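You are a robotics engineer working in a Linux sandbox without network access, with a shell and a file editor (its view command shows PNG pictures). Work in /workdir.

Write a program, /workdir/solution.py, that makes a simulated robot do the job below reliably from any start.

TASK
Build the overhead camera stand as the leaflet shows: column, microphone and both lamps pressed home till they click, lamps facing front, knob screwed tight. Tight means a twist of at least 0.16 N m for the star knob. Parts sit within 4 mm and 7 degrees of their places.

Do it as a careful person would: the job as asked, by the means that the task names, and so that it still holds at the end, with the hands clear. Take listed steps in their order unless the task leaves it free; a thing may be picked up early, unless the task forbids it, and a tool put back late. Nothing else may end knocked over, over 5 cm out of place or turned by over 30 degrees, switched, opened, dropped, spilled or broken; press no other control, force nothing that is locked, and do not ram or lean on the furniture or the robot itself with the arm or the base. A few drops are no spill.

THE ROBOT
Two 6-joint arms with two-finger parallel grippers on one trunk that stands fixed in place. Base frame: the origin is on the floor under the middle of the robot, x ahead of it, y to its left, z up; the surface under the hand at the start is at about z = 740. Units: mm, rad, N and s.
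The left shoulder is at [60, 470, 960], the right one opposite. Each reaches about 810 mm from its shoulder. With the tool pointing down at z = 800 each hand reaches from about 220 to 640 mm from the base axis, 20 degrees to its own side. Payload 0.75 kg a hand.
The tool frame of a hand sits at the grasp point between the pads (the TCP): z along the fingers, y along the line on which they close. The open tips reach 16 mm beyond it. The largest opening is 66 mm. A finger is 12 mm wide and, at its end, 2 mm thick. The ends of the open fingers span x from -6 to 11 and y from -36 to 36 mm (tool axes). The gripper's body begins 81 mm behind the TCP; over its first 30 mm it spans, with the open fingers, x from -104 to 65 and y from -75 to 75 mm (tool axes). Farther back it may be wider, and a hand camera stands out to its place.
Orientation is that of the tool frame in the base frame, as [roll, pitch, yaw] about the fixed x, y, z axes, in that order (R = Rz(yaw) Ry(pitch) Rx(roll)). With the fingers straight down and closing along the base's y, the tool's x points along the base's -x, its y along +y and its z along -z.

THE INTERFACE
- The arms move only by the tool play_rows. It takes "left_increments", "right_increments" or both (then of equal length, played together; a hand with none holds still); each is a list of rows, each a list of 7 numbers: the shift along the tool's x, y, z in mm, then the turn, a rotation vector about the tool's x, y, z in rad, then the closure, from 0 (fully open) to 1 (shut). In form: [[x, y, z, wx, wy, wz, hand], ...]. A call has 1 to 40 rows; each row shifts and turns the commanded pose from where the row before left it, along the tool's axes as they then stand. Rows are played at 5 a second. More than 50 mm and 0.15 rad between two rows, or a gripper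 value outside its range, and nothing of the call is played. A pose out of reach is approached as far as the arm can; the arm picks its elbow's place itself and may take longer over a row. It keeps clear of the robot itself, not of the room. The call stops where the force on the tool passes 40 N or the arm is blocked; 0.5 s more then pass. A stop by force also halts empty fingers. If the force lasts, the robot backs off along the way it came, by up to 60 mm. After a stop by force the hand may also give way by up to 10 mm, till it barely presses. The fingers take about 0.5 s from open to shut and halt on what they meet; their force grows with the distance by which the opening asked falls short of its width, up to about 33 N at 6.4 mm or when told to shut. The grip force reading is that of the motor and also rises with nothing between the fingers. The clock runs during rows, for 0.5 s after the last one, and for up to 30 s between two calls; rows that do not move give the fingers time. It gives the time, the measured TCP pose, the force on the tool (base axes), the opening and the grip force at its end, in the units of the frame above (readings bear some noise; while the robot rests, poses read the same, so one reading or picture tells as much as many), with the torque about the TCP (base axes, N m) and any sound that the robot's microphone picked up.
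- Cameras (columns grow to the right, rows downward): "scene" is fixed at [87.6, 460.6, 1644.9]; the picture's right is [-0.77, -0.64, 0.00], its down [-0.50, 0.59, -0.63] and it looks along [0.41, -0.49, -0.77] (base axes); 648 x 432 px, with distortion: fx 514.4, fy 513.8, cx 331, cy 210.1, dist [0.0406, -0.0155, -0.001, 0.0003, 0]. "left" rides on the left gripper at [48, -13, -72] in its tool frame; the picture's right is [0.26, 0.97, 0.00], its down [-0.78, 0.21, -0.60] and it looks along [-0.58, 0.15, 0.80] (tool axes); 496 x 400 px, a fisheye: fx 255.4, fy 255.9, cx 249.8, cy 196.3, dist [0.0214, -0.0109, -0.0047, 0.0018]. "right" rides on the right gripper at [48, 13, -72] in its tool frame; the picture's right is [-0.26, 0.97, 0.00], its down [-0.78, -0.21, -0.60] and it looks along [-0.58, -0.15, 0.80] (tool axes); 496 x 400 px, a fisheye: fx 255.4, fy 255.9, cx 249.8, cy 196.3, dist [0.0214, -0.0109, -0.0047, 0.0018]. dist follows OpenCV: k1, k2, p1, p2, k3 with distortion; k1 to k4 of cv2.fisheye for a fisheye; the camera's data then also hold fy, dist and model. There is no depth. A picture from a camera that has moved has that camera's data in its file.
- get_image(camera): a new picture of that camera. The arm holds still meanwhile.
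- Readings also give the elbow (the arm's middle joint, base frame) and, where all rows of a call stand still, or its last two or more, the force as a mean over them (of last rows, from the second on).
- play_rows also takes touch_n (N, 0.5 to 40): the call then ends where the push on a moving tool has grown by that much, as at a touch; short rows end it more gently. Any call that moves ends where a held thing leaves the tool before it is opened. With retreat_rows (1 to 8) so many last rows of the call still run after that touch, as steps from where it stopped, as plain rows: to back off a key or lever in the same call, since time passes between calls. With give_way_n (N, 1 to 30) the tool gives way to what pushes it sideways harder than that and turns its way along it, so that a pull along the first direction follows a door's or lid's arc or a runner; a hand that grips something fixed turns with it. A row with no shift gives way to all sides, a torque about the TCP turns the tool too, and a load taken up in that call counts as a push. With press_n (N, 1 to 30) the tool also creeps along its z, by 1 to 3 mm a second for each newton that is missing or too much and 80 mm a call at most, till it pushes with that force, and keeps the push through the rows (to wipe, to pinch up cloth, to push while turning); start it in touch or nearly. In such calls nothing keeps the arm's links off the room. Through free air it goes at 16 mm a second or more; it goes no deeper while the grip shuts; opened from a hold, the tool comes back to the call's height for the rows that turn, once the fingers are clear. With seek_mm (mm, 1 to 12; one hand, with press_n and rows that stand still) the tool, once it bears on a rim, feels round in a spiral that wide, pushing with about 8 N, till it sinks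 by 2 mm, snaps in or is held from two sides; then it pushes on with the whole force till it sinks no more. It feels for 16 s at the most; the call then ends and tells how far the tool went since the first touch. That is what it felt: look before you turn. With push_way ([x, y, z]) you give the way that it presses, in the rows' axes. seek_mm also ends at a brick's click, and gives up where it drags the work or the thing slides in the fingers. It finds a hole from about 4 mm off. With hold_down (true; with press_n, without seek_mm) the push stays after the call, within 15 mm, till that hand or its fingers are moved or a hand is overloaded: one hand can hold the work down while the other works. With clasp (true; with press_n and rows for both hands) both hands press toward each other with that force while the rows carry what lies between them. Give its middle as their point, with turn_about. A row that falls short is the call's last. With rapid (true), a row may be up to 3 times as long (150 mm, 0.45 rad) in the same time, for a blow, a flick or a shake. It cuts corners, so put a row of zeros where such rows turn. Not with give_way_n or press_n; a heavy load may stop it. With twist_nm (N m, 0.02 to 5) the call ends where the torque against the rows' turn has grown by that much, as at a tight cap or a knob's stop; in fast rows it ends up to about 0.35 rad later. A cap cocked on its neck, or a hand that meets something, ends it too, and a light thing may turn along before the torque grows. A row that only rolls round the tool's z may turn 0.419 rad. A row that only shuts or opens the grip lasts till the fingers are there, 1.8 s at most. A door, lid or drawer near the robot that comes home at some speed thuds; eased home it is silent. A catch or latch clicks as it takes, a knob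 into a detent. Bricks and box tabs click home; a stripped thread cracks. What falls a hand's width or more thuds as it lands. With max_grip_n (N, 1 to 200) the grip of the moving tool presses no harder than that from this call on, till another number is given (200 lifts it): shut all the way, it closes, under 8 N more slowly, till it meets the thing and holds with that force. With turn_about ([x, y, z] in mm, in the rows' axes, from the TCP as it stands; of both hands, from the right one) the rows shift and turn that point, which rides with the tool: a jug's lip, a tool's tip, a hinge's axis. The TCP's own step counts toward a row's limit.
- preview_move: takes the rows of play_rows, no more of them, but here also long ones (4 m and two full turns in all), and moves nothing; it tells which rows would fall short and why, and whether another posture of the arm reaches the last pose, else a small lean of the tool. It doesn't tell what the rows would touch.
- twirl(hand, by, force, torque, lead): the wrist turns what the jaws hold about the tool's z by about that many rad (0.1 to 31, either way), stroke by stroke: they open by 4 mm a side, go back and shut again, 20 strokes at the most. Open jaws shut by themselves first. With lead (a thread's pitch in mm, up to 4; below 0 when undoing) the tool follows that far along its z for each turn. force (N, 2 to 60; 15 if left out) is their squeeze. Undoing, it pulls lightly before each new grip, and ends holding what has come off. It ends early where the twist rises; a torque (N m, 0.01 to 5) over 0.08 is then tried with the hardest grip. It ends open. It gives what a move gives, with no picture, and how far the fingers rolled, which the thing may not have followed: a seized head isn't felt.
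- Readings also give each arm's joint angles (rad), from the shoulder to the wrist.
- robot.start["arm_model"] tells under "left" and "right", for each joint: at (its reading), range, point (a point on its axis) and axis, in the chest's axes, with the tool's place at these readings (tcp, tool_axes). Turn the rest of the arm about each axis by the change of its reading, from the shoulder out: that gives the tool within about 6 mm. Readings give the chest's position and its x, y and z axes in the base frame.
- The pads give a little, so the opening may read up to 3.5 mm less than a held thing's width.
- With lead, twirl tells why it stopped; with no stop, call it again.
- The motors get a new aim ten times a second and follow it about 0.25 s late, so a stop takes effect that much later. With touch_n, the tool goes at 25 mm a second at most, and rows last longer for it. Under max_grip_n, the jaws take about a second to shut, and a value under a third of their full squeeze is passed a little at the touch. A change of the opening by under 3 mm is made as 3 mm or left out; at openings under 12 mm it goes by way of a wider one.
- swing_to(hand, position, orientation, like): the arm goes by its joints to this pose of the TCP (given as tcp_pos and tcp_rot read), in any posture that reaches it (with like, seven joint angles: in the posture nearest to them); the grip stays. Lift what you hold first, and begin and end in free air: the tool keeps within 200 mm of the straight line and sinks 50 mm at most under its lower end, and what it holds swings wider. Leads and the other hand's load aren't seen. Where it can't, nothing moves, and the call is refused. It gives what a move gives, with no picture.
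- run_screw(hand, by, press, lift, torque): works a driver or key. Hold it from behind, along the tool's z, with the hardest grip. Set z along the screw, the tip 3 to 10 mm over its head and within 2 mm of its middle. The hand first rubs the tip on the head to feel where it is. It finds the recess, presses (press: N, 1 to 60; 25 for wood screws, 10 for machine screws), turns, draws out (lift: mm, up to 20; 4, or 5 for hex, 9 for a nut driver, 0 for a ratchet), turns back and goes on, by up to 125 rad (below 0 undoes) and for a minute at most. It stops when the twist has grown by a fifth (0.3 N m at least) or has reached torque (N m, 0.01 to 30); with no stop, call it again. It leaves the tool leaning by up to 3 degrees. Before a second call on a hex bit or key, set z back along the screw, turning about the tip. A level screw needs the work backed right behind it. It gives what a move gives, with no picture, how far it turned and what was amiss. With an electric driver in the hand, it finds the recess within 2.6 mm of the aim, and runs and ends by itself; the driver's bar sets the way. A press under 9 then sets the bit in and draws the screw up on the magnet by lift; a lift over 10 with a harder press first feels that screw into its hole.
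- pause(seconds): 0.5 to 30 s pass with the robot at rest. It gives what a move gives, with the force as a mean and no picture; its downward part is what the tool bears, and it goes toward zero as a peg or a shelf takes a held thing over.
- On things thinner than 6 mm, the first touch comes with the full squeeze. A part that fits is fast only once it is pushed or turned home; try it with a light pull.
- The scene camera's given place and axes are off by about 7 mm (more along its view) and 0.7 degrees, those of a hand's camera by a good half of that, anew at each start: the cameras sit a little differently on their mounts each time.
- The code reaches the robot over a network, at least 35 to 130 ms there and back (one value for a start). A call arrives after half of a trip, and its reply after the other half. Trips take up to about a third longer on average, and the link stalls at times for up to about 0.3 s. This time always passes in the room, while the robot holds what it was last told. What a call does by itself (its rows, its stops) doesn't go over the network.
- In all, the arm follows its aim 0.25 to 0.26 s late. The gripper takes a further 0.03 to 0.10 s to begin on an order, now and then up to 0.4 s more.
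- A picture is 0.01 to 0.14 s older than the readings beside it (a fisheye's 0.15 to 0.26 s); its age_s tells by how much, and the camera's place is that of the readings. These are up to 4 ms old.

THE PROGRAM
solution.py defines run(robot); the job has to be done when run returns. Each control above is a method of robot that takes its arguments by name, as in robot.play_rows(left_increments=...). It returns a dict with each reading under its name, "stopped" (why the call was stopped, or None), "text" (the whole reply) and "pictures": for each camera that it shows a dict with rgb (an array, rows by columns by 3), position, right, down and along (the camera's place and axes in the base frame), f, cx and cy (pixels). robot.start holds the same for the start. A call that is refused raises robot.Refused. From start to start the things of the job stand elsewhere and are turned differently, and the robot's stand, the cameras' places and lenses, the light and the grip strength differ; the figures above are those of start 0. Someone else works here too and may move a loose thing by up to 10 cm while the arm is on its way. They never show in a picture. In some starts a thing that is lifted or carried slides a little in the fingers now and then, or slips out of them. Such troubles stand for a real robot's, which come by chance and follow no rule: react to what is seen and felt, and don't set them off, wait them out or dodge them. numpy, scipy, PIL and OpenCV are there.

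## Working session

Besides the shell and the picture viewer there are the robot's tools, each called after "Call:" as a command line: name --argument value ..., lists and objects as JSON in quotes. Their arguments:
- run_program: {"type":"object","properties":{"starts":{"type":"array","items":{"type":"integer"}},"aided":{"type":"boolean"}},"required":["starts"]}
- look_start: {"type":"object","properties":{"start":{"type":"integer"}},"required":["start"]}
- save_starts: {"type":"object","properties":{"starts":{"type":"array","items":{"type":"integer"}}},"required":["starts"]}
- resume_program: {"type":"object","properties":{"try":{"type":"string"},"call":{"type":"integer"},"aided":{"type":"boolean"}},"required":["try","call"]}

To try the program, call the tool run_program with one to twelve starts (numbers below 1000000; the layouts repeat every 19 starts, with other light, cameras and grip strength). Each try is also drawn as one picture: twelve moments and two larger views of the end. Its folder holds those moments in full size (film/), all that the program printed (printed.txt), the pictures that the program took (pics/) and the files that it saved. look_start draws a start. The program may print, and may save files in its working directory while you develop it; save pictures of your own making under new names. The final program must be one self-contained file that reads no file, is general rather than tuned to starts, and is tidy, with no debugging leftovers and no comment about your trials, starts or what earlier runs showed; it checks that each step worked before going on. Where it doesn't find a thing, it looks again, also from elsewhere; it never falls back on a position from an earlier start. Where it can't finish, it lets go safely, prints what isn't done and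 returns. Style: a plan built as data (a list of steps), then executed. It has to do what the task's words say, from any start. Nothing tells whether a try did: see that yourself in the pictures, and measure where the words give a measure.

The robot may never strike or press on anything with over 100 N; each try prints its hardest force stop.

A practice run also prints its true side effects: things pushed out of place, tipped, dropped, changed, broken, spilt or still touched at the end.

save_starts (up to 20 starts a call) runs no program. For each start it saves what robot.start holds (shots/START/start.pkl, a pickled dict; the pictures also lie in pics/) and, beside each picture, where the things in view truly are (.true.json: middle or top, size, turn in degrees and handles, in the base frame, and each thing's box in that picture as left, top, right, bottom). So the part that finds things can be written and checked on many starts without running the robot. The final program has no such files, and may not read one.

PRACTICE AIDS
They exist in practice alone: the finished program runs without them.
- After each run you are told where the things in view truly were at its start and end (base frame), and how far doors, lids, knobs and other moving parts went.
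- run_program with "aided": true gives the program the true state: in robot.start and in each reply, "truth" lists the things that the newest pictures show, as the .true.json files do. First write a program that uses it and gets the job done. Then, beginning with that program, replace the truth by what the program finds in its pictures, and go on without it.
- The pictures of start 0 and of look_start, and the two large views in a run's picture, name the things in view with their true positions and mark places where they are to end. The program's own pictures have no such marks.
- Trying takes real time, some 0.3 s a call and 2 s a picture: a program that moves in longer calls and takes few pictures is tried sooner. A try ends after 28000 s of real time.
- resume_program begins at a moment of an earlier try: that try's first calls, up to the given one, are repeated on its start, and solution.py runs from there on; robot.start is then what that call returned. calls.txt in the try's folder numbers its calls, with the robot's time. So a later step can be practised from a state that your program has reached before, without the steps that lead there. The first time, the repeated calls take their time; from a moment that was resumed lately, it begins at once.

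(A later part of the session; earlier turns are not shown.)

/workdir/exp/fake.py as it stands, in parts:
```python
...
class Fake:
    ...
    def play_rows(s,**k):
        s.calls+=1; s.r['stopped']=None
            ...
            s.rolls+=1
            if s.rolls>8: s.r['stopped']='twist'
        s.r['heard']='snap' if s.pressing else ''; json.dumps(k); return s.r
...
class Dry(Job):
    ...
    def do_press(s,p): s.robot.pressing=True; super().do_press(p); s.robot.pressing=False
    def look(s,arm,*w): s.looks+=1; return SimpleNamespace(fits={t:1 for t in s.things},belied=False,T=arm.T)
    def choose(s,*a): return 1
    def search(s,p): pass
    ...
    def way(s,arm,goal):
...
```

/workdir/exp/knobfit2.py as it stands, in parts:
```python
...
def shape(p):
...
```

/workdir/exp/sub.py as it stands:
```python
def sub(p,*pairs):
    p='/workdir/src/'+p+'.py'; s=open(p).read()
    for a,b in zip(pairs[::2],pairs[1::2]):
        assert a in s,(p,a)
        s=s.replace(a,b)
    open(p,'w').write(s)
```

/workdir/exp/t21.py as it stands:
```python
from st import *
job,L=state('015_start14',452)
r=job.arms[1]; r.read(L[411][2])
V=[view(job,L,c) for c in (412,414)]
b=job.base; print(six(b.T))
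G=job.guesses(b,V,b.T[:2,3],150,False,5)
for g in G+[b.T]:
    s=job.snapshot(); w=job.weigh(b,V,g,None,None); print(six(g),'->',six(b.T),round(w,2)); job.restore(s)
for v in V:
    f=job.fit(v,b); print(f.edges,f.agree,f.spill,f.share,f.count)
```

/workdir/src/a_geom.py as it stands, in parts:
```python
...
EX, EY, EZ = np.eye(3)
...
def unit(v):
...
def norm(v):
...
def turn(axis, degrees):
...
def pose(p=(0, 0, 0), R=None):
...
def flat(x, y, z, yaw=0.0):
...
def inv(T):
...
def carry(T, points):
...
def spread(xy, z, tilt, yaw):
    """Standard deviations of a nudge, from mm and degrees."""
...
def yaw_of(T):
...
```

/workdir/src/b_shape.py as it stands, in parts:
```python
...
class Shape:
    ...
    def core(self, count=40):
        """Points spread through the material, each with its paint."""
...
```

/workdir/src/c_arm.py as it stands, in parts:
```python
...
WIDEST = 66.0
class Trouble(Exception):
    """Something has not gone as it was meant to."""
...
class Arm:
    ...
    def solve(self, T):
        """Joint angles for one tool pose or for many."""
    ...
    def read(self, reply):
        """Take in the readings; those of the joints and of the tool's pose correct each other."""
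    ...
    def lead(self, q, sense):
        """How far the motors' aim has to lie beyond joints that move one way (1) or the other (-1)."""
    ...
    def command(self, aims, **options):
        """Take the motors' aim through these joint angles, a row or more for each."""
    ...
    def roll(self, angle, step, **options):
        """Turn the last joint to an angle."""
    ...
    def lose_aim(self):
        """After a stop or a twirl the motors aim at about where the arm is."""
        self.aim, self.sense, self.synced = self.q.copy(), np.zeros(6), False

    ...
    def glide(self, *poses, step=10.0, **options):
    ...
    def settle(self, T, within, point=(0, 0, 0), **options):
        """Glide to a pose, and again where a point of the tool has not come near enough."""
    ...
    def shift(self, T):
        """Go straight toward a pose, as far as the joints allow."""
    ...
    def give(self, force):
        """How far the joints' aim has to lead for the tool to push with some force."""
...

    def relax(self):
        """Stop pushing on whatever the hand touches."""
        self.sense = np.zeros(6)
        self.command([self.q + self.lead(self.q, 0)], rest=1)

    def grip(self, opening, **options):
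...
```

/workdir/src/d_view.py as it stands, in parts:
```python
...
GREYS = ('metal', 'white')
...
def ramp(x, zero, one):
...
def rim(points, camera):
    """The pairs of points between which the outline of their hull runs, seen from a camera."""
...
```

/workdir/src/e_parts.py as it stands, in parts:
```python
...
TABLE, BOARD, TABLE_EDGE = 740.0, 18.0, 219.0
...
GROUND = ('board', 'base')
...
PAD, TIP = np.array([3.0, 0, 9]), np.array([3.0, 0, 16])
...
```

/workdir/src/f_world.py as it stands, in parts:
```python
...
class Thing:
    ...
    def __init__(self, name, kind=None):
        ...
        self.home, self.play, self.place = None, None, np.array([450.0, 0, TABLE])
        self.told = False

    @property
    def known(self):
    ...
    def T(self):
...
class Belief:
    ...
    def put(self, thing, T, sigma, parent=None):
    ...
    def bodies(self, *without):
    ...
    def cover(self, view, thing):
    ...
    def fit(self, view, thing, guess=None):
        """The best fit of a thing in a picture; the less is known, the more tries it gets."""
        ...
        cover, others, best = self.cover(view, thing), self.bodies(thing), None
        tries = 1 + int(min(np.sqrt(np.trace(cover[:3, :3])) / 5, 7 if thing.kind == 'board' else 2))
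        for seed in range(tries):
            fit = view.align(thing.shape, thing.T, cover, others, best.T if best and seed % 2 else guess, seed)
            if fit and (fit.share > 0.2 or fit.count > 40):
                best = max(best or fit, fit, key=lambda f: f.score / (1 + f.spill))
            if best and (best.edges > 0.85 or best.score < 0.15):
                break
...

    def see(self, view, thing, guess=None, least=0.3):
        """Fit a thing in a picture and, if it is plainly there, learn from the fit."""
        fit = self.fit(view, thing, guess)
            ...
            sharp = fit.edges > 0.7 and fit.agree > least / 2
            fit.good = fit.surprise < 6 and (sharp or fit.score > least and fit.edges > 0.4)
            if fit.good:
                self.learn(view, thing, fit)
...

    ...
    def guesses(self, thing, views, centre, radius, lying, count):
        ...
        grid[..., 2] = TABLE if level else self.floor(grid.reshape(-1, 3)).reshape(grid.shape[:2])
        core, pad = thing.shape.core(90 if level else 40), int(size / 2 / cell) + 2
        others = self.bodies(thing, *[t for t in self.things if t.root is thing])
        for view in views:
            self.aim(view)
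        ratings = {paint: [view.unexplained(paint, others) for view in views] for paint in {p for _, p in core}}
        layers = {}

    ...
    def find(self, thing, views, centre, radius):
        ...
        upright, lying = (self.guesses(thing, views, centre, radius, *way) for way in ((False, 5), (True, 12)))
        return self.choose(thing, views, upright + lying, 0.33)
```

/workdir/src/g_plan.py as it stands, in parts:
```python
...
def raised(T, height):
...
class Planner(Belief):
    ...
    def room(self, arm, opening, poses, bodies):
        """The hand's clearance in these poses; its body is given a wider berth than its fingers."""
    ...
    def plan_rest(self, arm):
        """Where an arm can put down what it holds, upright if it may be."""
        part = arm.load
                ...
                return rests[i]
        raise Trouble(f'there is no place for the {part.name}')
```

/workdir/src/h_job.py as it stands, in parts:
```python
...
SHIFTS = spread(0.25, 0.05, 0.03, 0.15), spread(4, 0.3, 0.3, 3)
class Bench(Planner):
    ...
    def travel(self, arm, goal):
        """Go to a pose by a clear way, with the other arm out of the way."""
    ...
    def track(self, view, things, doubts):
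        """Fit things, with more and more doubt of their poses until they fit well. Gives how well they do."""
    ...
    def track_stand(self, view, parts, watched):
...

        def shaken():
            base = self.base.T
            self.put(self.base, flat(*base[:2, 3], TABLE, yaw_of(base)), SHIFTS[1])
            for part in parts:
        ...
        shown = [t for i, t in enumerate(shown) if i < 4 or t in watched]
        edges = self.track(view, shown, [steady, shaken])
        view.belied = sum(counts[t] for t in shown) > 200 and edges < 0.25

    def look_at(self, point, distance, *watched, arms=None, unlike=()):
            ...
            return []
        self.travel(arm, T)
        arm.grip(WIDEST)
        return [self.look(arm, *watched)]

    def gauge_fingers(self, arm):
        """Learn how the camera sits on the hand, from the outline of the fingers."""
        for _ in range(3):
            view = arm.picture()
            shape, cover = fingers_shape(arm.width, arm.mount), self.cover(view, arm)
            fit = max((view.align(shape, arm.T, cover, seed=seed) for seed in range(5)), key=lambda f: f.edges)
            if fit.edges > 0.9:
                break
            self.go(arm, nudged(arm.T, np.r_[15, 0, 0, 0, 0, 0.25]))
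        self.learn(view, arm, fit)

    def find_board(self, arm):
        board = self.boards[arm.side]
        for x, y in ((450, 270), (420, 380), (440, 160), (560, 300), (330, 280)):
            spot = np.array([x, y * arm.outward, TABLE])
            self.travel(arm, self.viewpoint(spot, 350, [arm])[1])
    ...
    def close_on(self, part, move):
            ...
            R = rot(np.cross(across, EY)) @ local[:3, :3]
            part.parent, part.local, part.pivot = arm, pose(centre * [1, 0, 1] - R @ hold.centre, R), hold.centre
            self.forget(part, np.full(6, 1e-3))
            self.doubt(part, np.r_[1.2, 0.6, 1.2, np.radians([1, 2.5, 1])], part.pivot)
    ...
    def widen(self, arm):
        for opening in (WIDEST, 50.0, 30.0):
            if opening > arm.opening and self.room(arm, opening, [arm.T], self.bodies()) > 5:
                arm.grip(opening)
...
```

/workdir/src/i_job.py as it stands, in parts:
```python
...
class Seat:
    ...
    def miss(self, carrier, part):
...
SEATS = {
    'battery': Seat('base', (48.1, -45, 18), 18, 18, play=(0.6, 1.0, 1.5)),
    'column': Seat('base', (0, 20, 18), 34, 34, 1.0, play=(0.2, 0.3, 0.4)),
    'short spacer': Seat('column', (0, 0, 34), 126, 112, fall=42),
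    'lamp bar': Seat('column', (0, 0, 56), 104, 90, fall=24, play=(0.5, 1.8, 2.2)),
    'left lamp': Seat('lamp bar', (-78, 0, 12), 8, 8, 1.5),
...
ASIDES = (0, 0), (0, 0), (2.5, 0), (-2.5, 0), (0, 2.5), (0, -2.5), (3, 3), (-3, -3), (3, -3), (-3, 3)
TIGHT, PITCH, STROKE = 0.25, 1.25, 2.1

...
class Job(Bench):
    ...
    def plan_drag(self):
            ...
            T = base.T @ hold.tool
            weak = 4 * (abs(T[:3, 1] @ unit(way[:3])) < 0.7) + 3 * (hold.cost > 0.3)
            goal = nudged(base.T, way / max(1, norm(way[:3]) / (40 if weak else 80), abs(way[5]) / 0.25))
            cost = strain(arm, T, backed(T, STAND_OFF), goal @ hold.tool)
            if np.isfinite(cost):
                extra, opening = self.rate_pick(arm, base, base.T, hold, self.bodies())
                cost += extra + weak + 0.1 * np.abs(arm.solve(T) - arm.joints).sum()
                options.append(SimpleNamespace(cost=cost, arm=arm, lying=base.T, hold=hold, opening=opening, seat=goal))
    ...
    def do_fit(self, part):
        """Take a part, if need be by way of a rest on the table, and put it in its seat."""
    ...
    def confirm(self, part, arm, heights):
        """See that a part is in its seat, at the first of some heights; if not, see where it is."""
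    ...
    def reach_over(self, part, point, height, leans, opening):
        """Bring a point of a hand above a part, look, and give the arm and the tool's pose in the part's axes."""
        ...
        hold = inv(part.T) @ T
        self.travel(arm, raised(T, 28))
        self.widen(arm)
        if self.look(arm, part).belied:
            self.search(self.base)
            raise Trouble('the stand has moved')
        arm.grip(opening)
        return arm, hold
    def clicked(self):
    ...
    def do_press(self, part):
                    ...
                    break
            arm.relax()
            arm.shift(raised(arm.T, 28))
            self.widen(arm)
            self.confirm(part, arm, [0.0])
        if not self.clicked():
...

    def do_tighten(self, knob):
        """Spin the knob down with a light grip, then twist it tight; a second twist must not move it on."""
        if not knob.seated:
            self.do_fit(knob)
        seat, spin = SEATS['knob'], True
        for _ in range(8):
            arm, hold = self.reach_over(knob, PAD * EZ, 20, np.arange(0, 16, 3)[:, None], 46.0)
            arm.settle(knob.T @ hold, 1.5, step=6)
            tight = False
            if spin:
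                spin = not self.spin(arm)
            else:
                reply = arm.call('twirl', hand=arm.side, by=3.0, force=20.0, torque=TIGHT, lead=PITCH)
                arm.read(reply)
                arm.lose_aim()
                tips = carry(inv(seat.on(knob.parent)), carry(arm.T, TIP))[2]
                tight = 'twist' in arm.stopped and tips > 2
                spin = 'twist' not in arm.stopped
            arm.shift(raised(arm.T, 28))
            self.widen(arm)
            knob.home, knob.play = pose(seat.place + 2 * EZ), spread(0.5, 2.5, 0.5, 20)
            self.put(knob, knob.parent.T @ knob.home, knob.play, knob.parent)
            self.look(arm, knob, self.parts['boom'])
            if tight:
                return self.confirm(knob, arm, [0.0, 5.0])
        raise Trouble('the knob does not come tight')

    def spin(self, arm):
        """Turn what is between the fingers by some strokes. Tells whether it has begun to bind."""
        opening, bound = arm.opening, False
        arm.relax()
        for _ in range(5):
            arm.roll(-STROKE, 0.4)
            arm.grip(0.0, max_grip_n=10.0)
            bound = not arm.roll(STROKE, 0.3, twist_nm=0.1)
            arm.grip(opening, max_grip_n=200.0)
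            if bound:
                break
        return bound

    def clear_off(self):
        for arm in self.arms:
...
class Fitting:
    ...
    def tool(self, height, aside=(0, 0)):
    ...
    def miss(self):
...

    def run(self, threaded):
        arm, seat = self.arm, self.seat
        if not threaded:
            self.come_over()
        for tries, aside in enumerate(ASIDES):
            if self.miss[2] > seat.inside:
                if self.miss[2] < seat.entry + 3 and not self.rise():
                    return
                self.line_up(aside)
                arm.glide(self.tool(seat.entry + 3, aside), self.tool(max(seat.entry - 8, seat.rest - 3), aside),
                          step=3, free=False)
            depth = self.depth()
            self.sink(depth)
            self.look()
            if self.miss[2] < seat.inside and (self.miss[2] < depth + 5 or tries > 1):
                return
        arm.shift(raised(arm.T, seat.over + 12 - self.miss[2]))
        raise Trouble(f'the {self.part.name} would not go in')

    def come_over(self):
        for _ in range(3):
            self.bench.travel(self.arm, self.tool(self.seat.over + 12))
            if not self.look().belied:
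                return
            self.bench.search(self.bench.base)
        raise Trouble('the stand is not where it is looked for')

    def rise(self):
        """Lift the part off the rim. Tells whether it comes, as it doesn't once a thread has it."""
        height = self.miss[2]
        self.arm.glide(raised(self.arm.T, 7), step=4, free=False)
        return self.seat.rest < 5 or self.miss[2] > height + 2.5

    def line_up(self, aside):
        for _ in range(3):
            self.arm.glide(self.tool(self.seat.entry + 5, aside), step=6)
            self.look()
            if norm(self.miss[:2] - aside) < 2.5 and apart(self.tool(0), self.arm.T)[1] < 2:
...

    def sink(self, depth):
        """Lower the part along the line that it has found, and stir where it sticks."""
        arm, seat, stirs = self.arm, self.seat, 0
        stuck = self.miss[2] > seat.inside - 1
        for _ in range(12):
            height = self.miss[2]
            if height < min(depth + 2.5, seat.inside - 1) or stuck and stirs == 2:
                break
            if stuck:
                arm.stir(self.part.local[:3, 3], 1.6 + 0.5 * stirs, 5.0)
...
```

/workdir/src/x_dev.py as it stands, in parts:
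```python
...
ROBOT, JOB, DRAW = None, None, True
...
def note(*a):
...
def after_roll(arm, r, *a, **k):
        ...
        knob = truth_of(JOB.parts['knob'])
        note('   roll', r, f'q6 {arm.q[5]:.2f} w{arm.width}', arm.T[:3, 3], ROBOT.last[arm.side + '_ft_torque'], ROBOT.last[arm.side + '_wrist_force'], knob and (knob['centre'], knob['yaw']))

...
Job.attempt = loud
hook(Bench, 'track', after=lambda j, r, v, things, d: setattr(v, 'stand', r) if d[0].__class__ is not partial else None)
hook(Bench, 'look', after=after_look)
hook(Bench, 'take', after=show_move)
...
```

```bash
cd /workdir/exp; cat > /tmp/e.py <<'EOF'
from sub import sub
sub('c_arm',
'''    def relax(self):
        """Stop pushing on whatever the hand touches."""
        self.sense = np.zeros(6)
        self.command([self.q + self.lead(self.q, 0)], rest=1)
''','''    def bear(self, force):
        """Bear down on whatever the hand touches; with no force, stop pushing on it."""
        push = self.give(-force * EZ)
        self.sense = np.sign(push) * [0, 1, 1, 0, 0, 0]
        self.command([self.q + self.lead(self.q, self.sense) + push], rest=1)
''',
'''"""After a stop or a twirl the motors aim at about where the arm is."""''','''"""After a stop the motors aim at about where the arm is."""''')
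sub('f_world',
'''        tries = 1 + int(min(np.sqrt(np.trace(cover[:3, :3])) / 5, 7 if thing.kind == 'board' else 2))
        for seed in range(tries):
''','''        doubt = np.sqrt(np.trace(cover[:3, :3]))
        for seed in range(1 + int(min(doubt / 4, 7 if thing.kind in GROUND else 2))):
''',
'''            if fit and (fit.share > 0.2 or fit.count > 40):
''','''            if fit and (fit.share > 0.2 or fit.count > 40):
                fit.doubt = doubt
''',
'''        """Fit a thing in a picture and, if it is plainly there, learn from the fit."""''',
'''        """Fit a thing in a picture and learn from the fit if it is good: the wider the doubt, the better."""''',
'''            fit.good = fit.surprise < 6 and (sharp or fit.score > least and fit.edges > 0.4)
''','''            fair = fit.score > least and fit.edges > 0.4 + 0.2 * ramp(fit.doubt, 4, 10) * (guess is None)
            fit.good = fit.surprise < 6 and (sharp or fair)
''',
'''        core, pad = thing.shape.core(90 if level else 40), int(size / 2 / cell) + 2
        others = self.bodies(thing, *[t for t in self.things if t.root is thing])
''','''        core, pad = thing.shape.core(90 if level else 40), int(size / 2 / cell) + 2
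        riders = [t for t in self.things if t.root is thing and t is not thing]
        extra = [(carry(inv(thing.T) @ t.T, point), paint) for t in riders for point, paint in t.shape.core(20)]
        core += [(point, paint) for point, paint in extra if paint not in GREYS and norm(point[:2]) < size / 2]
        others = self.bodies(thing, *riders)
''',
'''        self.told = False

''','''        self.told, self.origin = False, None

''',
'''        return self.choose(thing, views, upright + lying, 0.33)''',
'''        return self.choose(thing, views, [thing.T] * (thing.known and thing.kind == 'base') + upright + lying, 0.33)''')
sub('g_plan',
'''        """Where an arm can put down what it holds, upright if it may be."""''',
'''        """Where an arm can put down what it holds: upright if it may be, or else back where it was."""''',
'''        raise Trouble(f'there is no place for the {part.name}')''','''        return part.origin''')
sub('h_job',
'''        def shaken():
            base = self.base.T
            self.put(self.base, flat(*base[:2, 3], TABLE, yaw_of(base)), SHIFTS[1])''',
'''        def shaken(sigma):
            base = self.base.T
            self.put(self.base, flat(*base[:2, 3], TABLE, yaw_of(base)), sigma)''',
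'''        edges = self.track(view, shown, [steady, shaken])
        view.belied = sum(counts[t] for t in shown) > 200 and edges < 0.25
''','''        view.stand = self.track(view, shown, [steady, partial(shaken, SHIFTS[1])])
        plain = sum(counts[t] for t in shown) > 150
        if plain and view.stand < 0.4:
            view.stand = max(view.stand, self.track(view, shown, [partial(shaken, spread(12, 0.3, 0.3, 6))]))
        view.belied = plain and view.stand < 0.25
''',
'''        self.travel(arm, T)
        arm.grip(WIDEST)
        return [self.look(arm, *watched)]
''','''        self.travel(arm, T)
        if not arm.load:
            arm.grip(WIDEST)
        return [self.look(arm, *watched)]

    def approach(self, arm, goal, *watched):
        """Go to a pose that depends on the stand's, and make sure that the stand is where it is thought to be."""
        views = []
        for tries in range(4):
            self.travel(arm, goal())
            self.widen(arm)
            view = self.look(arm, *watched)
            if view.stand > 0.55 or views and views[-1].stand > 0.55 and not view.belied:
                return
            views += self.look_at(self.base.middle + 50 * EZ, 260, arms=[arm], unlike=[v.T for v in views])
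            if not views or views[-1].stand < 0.4:
                self.search(self.base)
        raise Trouble('the stand is not where it is looked for')
''',
'''            if opening > arm.opening and self.room(arm, opening, [arm.T], self.bodies()) > 5:''',
'''            if not arm.load and opening > arm.opening and self.room(arm, opening, [arm.T], self.bodies()) > 5:''',
'''            part.parent, part.local, part.pivot = arm, pose(centre * [1, 0, 1] - R @ hold.centre, R), hold.centre
''','''            part.origin, part.pivot = part.T, hold.centre
            part.parent, part.local = arm, pose(centre * [1, 0, 1] - R @ hold.centre, R)
''',
'''        arm.relax()
''','''        arm.bear(0)
''')
sub('i_job',
'''            weak = 4 * (abs(T[:3, 1] @ unit(way[:3])) < 0.7) + 3 * (hold.cost > 0.3)
''','''            weak = 4 * (abs(T[:3, 1] @ unit(way[:3])) < 0.7) + 3 * (hold.cost > 0.3)
            sideways = unit(way[:3]) @ unit(np.cross(EZ, T[:3, 3] - arm.shoulder))
''',
'''                cost += extra + weak + 0.1 * np.abs(arm.solve(T) - arm.joints).sum()''',
'''                cost += extra + weak + 4 * sideways ** 2 + 0.1 * np.abs(arm.solve(T) - arm.joints).sum()''',
'''        self.travel(arm, raised(T, 28))
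        self.widen(arm)
        if self.look(arm, part).belied:
            self.search(self.base)
            raise Trouble('the stand has moved')
''','''        self.approach(arm, lambda: raised(part.T @ hold, 28), part)
''',
'''                    break
            arm.relax()
''','''                    break
            arm.bear(0)
''')
s=open('/workdir/src/i_job.py').read()
a,b=s.index('    def do_tighten'),s.index('    def clear_off')
s=s[:a]+'''    def do_tighten(self, knob):
        """Spin the knob down with a light grip, then twist it tight with a hard one."""
        if not knob.seated:
            self.do_fit(knob)
        seat, bound = SEATS['knob'], False
        for _ in range(8):
            arm, hold = self.reach_over(knob, PAD * EZ, 20, np.arange(0, 16, 3)[:, None], 46.0)
            arm.settle(knob.T @ hold, 1.5, step=6)
            if bound:
                tight = bound = self.twist(arm) and self.twist(arm, 0.3)
            else:
                tight, bound = False, self.spin(arm)
            arm.shift(raised(arm.T, 28))
            self.widen(arm)
            knob.home, knob.play = pose(seat.place + 3 * EZ), spread(0.5, 3, 0.5, 20)
            self.put(knob, knob.parent.T @ knob.home, knob.play, knob.parent)
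            if knob not in self.look(arm, knob, self.parts['boom']).fits:
                self.confirm(knob, arm, [4.0])
            if tight and seat.miss(knob.parent, knob)[2] < 3:
                return self.confirm(knob, arm, [0.0])
        raise Trouble('the knob does not come tight')

    def spin(self, arm):
        """Turn the knob by some strokes, the first under a push to start its thread. Tells whether it binds."""
        opening, bound = arm.opening, False
        arm.bear(0)
        for stroke in range(5):
            arm.roll(-STROKE, 0.4)
            arm.grip(0.0, max_grip_n=10.0)
            held = not arm.empty
            if held and not stroke:
                arm.bear(3.0)
            bound = held and not arm.roll(STROKE, 0.3, twist_nm=0.1)
            arm.grip(opening, max_grip_n=200.0)
            if bound or not held:
                break
        return bound

    def twist(self, arm, within=1.4):
        """Tells whether the knob comes tight within some angle of a slow turn."""
        opening = arm.opening
        arm.bear(0)
        arm.roll(-0.7, 0.4)
        arm.grip(0.0)
        stopped = not arm.empty and not arm.roll(0.7, 0.04, twist_nm=TIGHT) and 'torque' in arm.stopped
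        tight = stopped and arm.q[5] + 0.7 < within
        arm.grip(opening)
        return tight

'''+s[b:]
s=s.replace('TIGHT, PITCH, STROKE = 0.25, 1.25, 2.1','TIGHT, STROKE = 0.25, 2.1')
a,b=s.index('    def run(self, threaded):'),s.index('    def line_up')
s=s[:a]+'''    def run(self, threaded):
        arm, height = self.arm, self.seat.over + 12
        for _ in range(2):
            if not threaded:
                self.bench.approach(arm, partial(self.tool, height), self.part, self.carrier)
            if self.work_in():
                return
            arm.shift(raised(arm.T, height - self.miss[2]))
            threaded = False
        raise Trouble(f'the {self.part.name} would not go in')

    def work_in(self):
        """Tells whether the part has gone in. Where it sticks at the rim, it is tried anew a little aside."""
        seat, stuck = self.seat, True
        for tries, aside in enumerate(ASIDES):
            fresh = stuck and self.miss[2] > seat.inside
            if fresh:
                if self.miss[2] < seat.entry + 3 and not self.rise():
                    return True
                self.line_up(aside)
                self.arm.glide(self.tool(seat.entry + 3, aside), self.tool(max(seat.entry - 8, seat.rest - 3), aside),
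                               step=3, free=False)
            depth = self.depth()
            stuck = self.sink(depth, fresh and self.miss[2] > seat.inside - 1) or not fresh
            if self.look().belied or norm(self.miss[:2]) > ASTRAY:
                return self.bench.clicked()
            if self.miss[2] < seat.inside and (self.miss[2] < depth + 5 or tries > 1):
                return True
        return False

    def rise(self):
        """Lift the part off the rim. Tells whether it comes, as it doesn't once a thread has it."""
        height = self.miss[2]
        self.arm.glide(raised(self.arm.T, 7), step=4, free=False)
        return self.seat.rest < 5 or self.miss[2] > height + 2.5

'''+s[b:]
s=s.replace('''    def sink(self, depth):
        """Lower the part along the line that it has found, and stir where it sticks."""
        arm, seat, stirs = self.arm, self.seat, 0
        stuck = self.miss[2] > seat.inside - 1
''','''    def sink(self, depth, stuck):
        """Lower the part along the line that it has found, and stir where it sticks. Tells whether it is stuck."""
        arm, seat, stirs = self.arm, self.seat, 0
''').replace('''            if height < min(depth + 2.5, seat.inside - 1) or stuck and stirs == 2:
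                break
''','''            if height < min(depth + 2.5, seat.inside - 1):
                stuck = False
                break
            if stirs == 2 or norm(self.miss[:2]) > ASTRAY:
                break
''').replace('''        arm.relax()


def run''','''        arm.bear(0)
        return stuck


def run''').replace('TIGHT, STROKE = 0.25, 2.1','ASTRAY, TIGHT, STROKE = 8.0, 0.25, 2.1')
open('/workdir/src/i_job.py','w').write(s)
sub('x_dev',"""hook(Bench, 'track', after=lambda j, r, v, things, d: setattr(v, 'stand', r) if d[0].__class__ is not partial else None)
""",'',
"""note('   roll', r, f'q6 {arm.q[5]:.2f} w{arm.width}', arm.T[:3, 3], ROBOT.last[arm.side + '_ft_torque'], ROBOT.last[arm.side + '_wrist_force'], knob and (knob['centre'], knob['yaw']))""",
"""note('   roll', r, k['twist_nm'], f'q6 {arm.q[5]:.2f} w{arm.width}', arm.T[:3, 3], 'Tz', ROBOT.last[arm.side + '_ft_torque'][2], knob and (knob['centre'][2], knob['yaw']))""")
EOF
PYTHONPATH=. python3 /tmp/e.py; grep -n 'relax' ../src/[a-ix]*.py; sed -i "s/belied=False,T=arm.T/belied=False,stand=1,T=arm.T/; s/if s.rolls>8: s.r\['stopped'\]='twist'/if s.rolls>8: s.r['stopped']='torque'/" fake.py; python3 t21.py; cat fakedev.py
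```

```text
../src/e2.py:18:                a.command([a.q + a.lag.mean(0)]); rec('relax', T)
[370.  -40.9 740.1] t0.2 y-89.1
[370.6 -44.4 740. ] t0.0 y-90.0 -> [369.4 -43.1 740.1] t0.1 y-89.3 0.48
[350.6 -48.4 740. ] t0.0 y-75.0 -> [350.6 -48.4 740. ] t0.0 y-75.0 0.13
[390.6 -36.4 740. ] t0.0 y105.0 -> [368.6 -33.4 740. ] t0.0 y91.1 0.18
[322.6 -24.4 740. ] t0.0 y-30.0 -> [322.6 -24.4 740. ] t0.0 y-30.0 0.07
[202.6  11.6 740. ] t0.0 y65.0 -> [202.6  11.6 740. ] t0.0 y65.0 0.01
[370.  -40.9 740.1] t0.2 y-89.1 -> [369.4 -43.1 740.2] t0.3 y-89.3 0.48
0.7611991741975999 0.9453934998656998 0.294010206822455 0.5608051439753985 173.2
0.7299423811895912 0.9483511586452763 0.6398172905525846 0.695995145631068 201.90000000000003
"""dry run with the dev hooks on (crash test)"""
import os,sys; sys.path.insert(0,'/workdir/exp')
exec(open('/workdir/exp/fake.py').read().split("if __name__")[0])
os.makedirs('/workdir/tmp/smoke',exist_ok=True); os.chdir('/workdir/tmp/smoke'); os.system('rm -f *')
exec(src('x_dev'))
r=Fake(int(sys.argv[1])); ROBOT=Logged(r); ROBOT.first=r.start; r.r['text']=''
j=Dry(ROBOT); j.n=int(sys.argv[1]); j.looks=0; j.out=''; j.robot=r; j.mod=None
Dry.attempt=loud
print(j.execute(PLAN)); os.system('tail -n 5 notes.txt | cut -c1-200; grep -c TROUBLE notes.txt')
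```

```bash
cd /workdir; ls; wc -l src/*
```

```text
__pycache__
build.sh
dev.sh
exp
mont.py
nt.sh
pics
runs
shots
solution.py
src
start0
tmp
vers
    96 src/a_geom.py
   216 src/b_shape.py
   221 src/c_arm.py
   294 src/d_view.py
    31 src/e1.py
    23 src/e2.py
   171 src/e_parts.py
   249 src/f_world.py
   242 src/g_plan.py
   293 src/h_job.py
   400 src/i_job.py
   195 src/x_dev.py
     2 src/y_state.py
    35 src/z_exp.py
  2468 total
```

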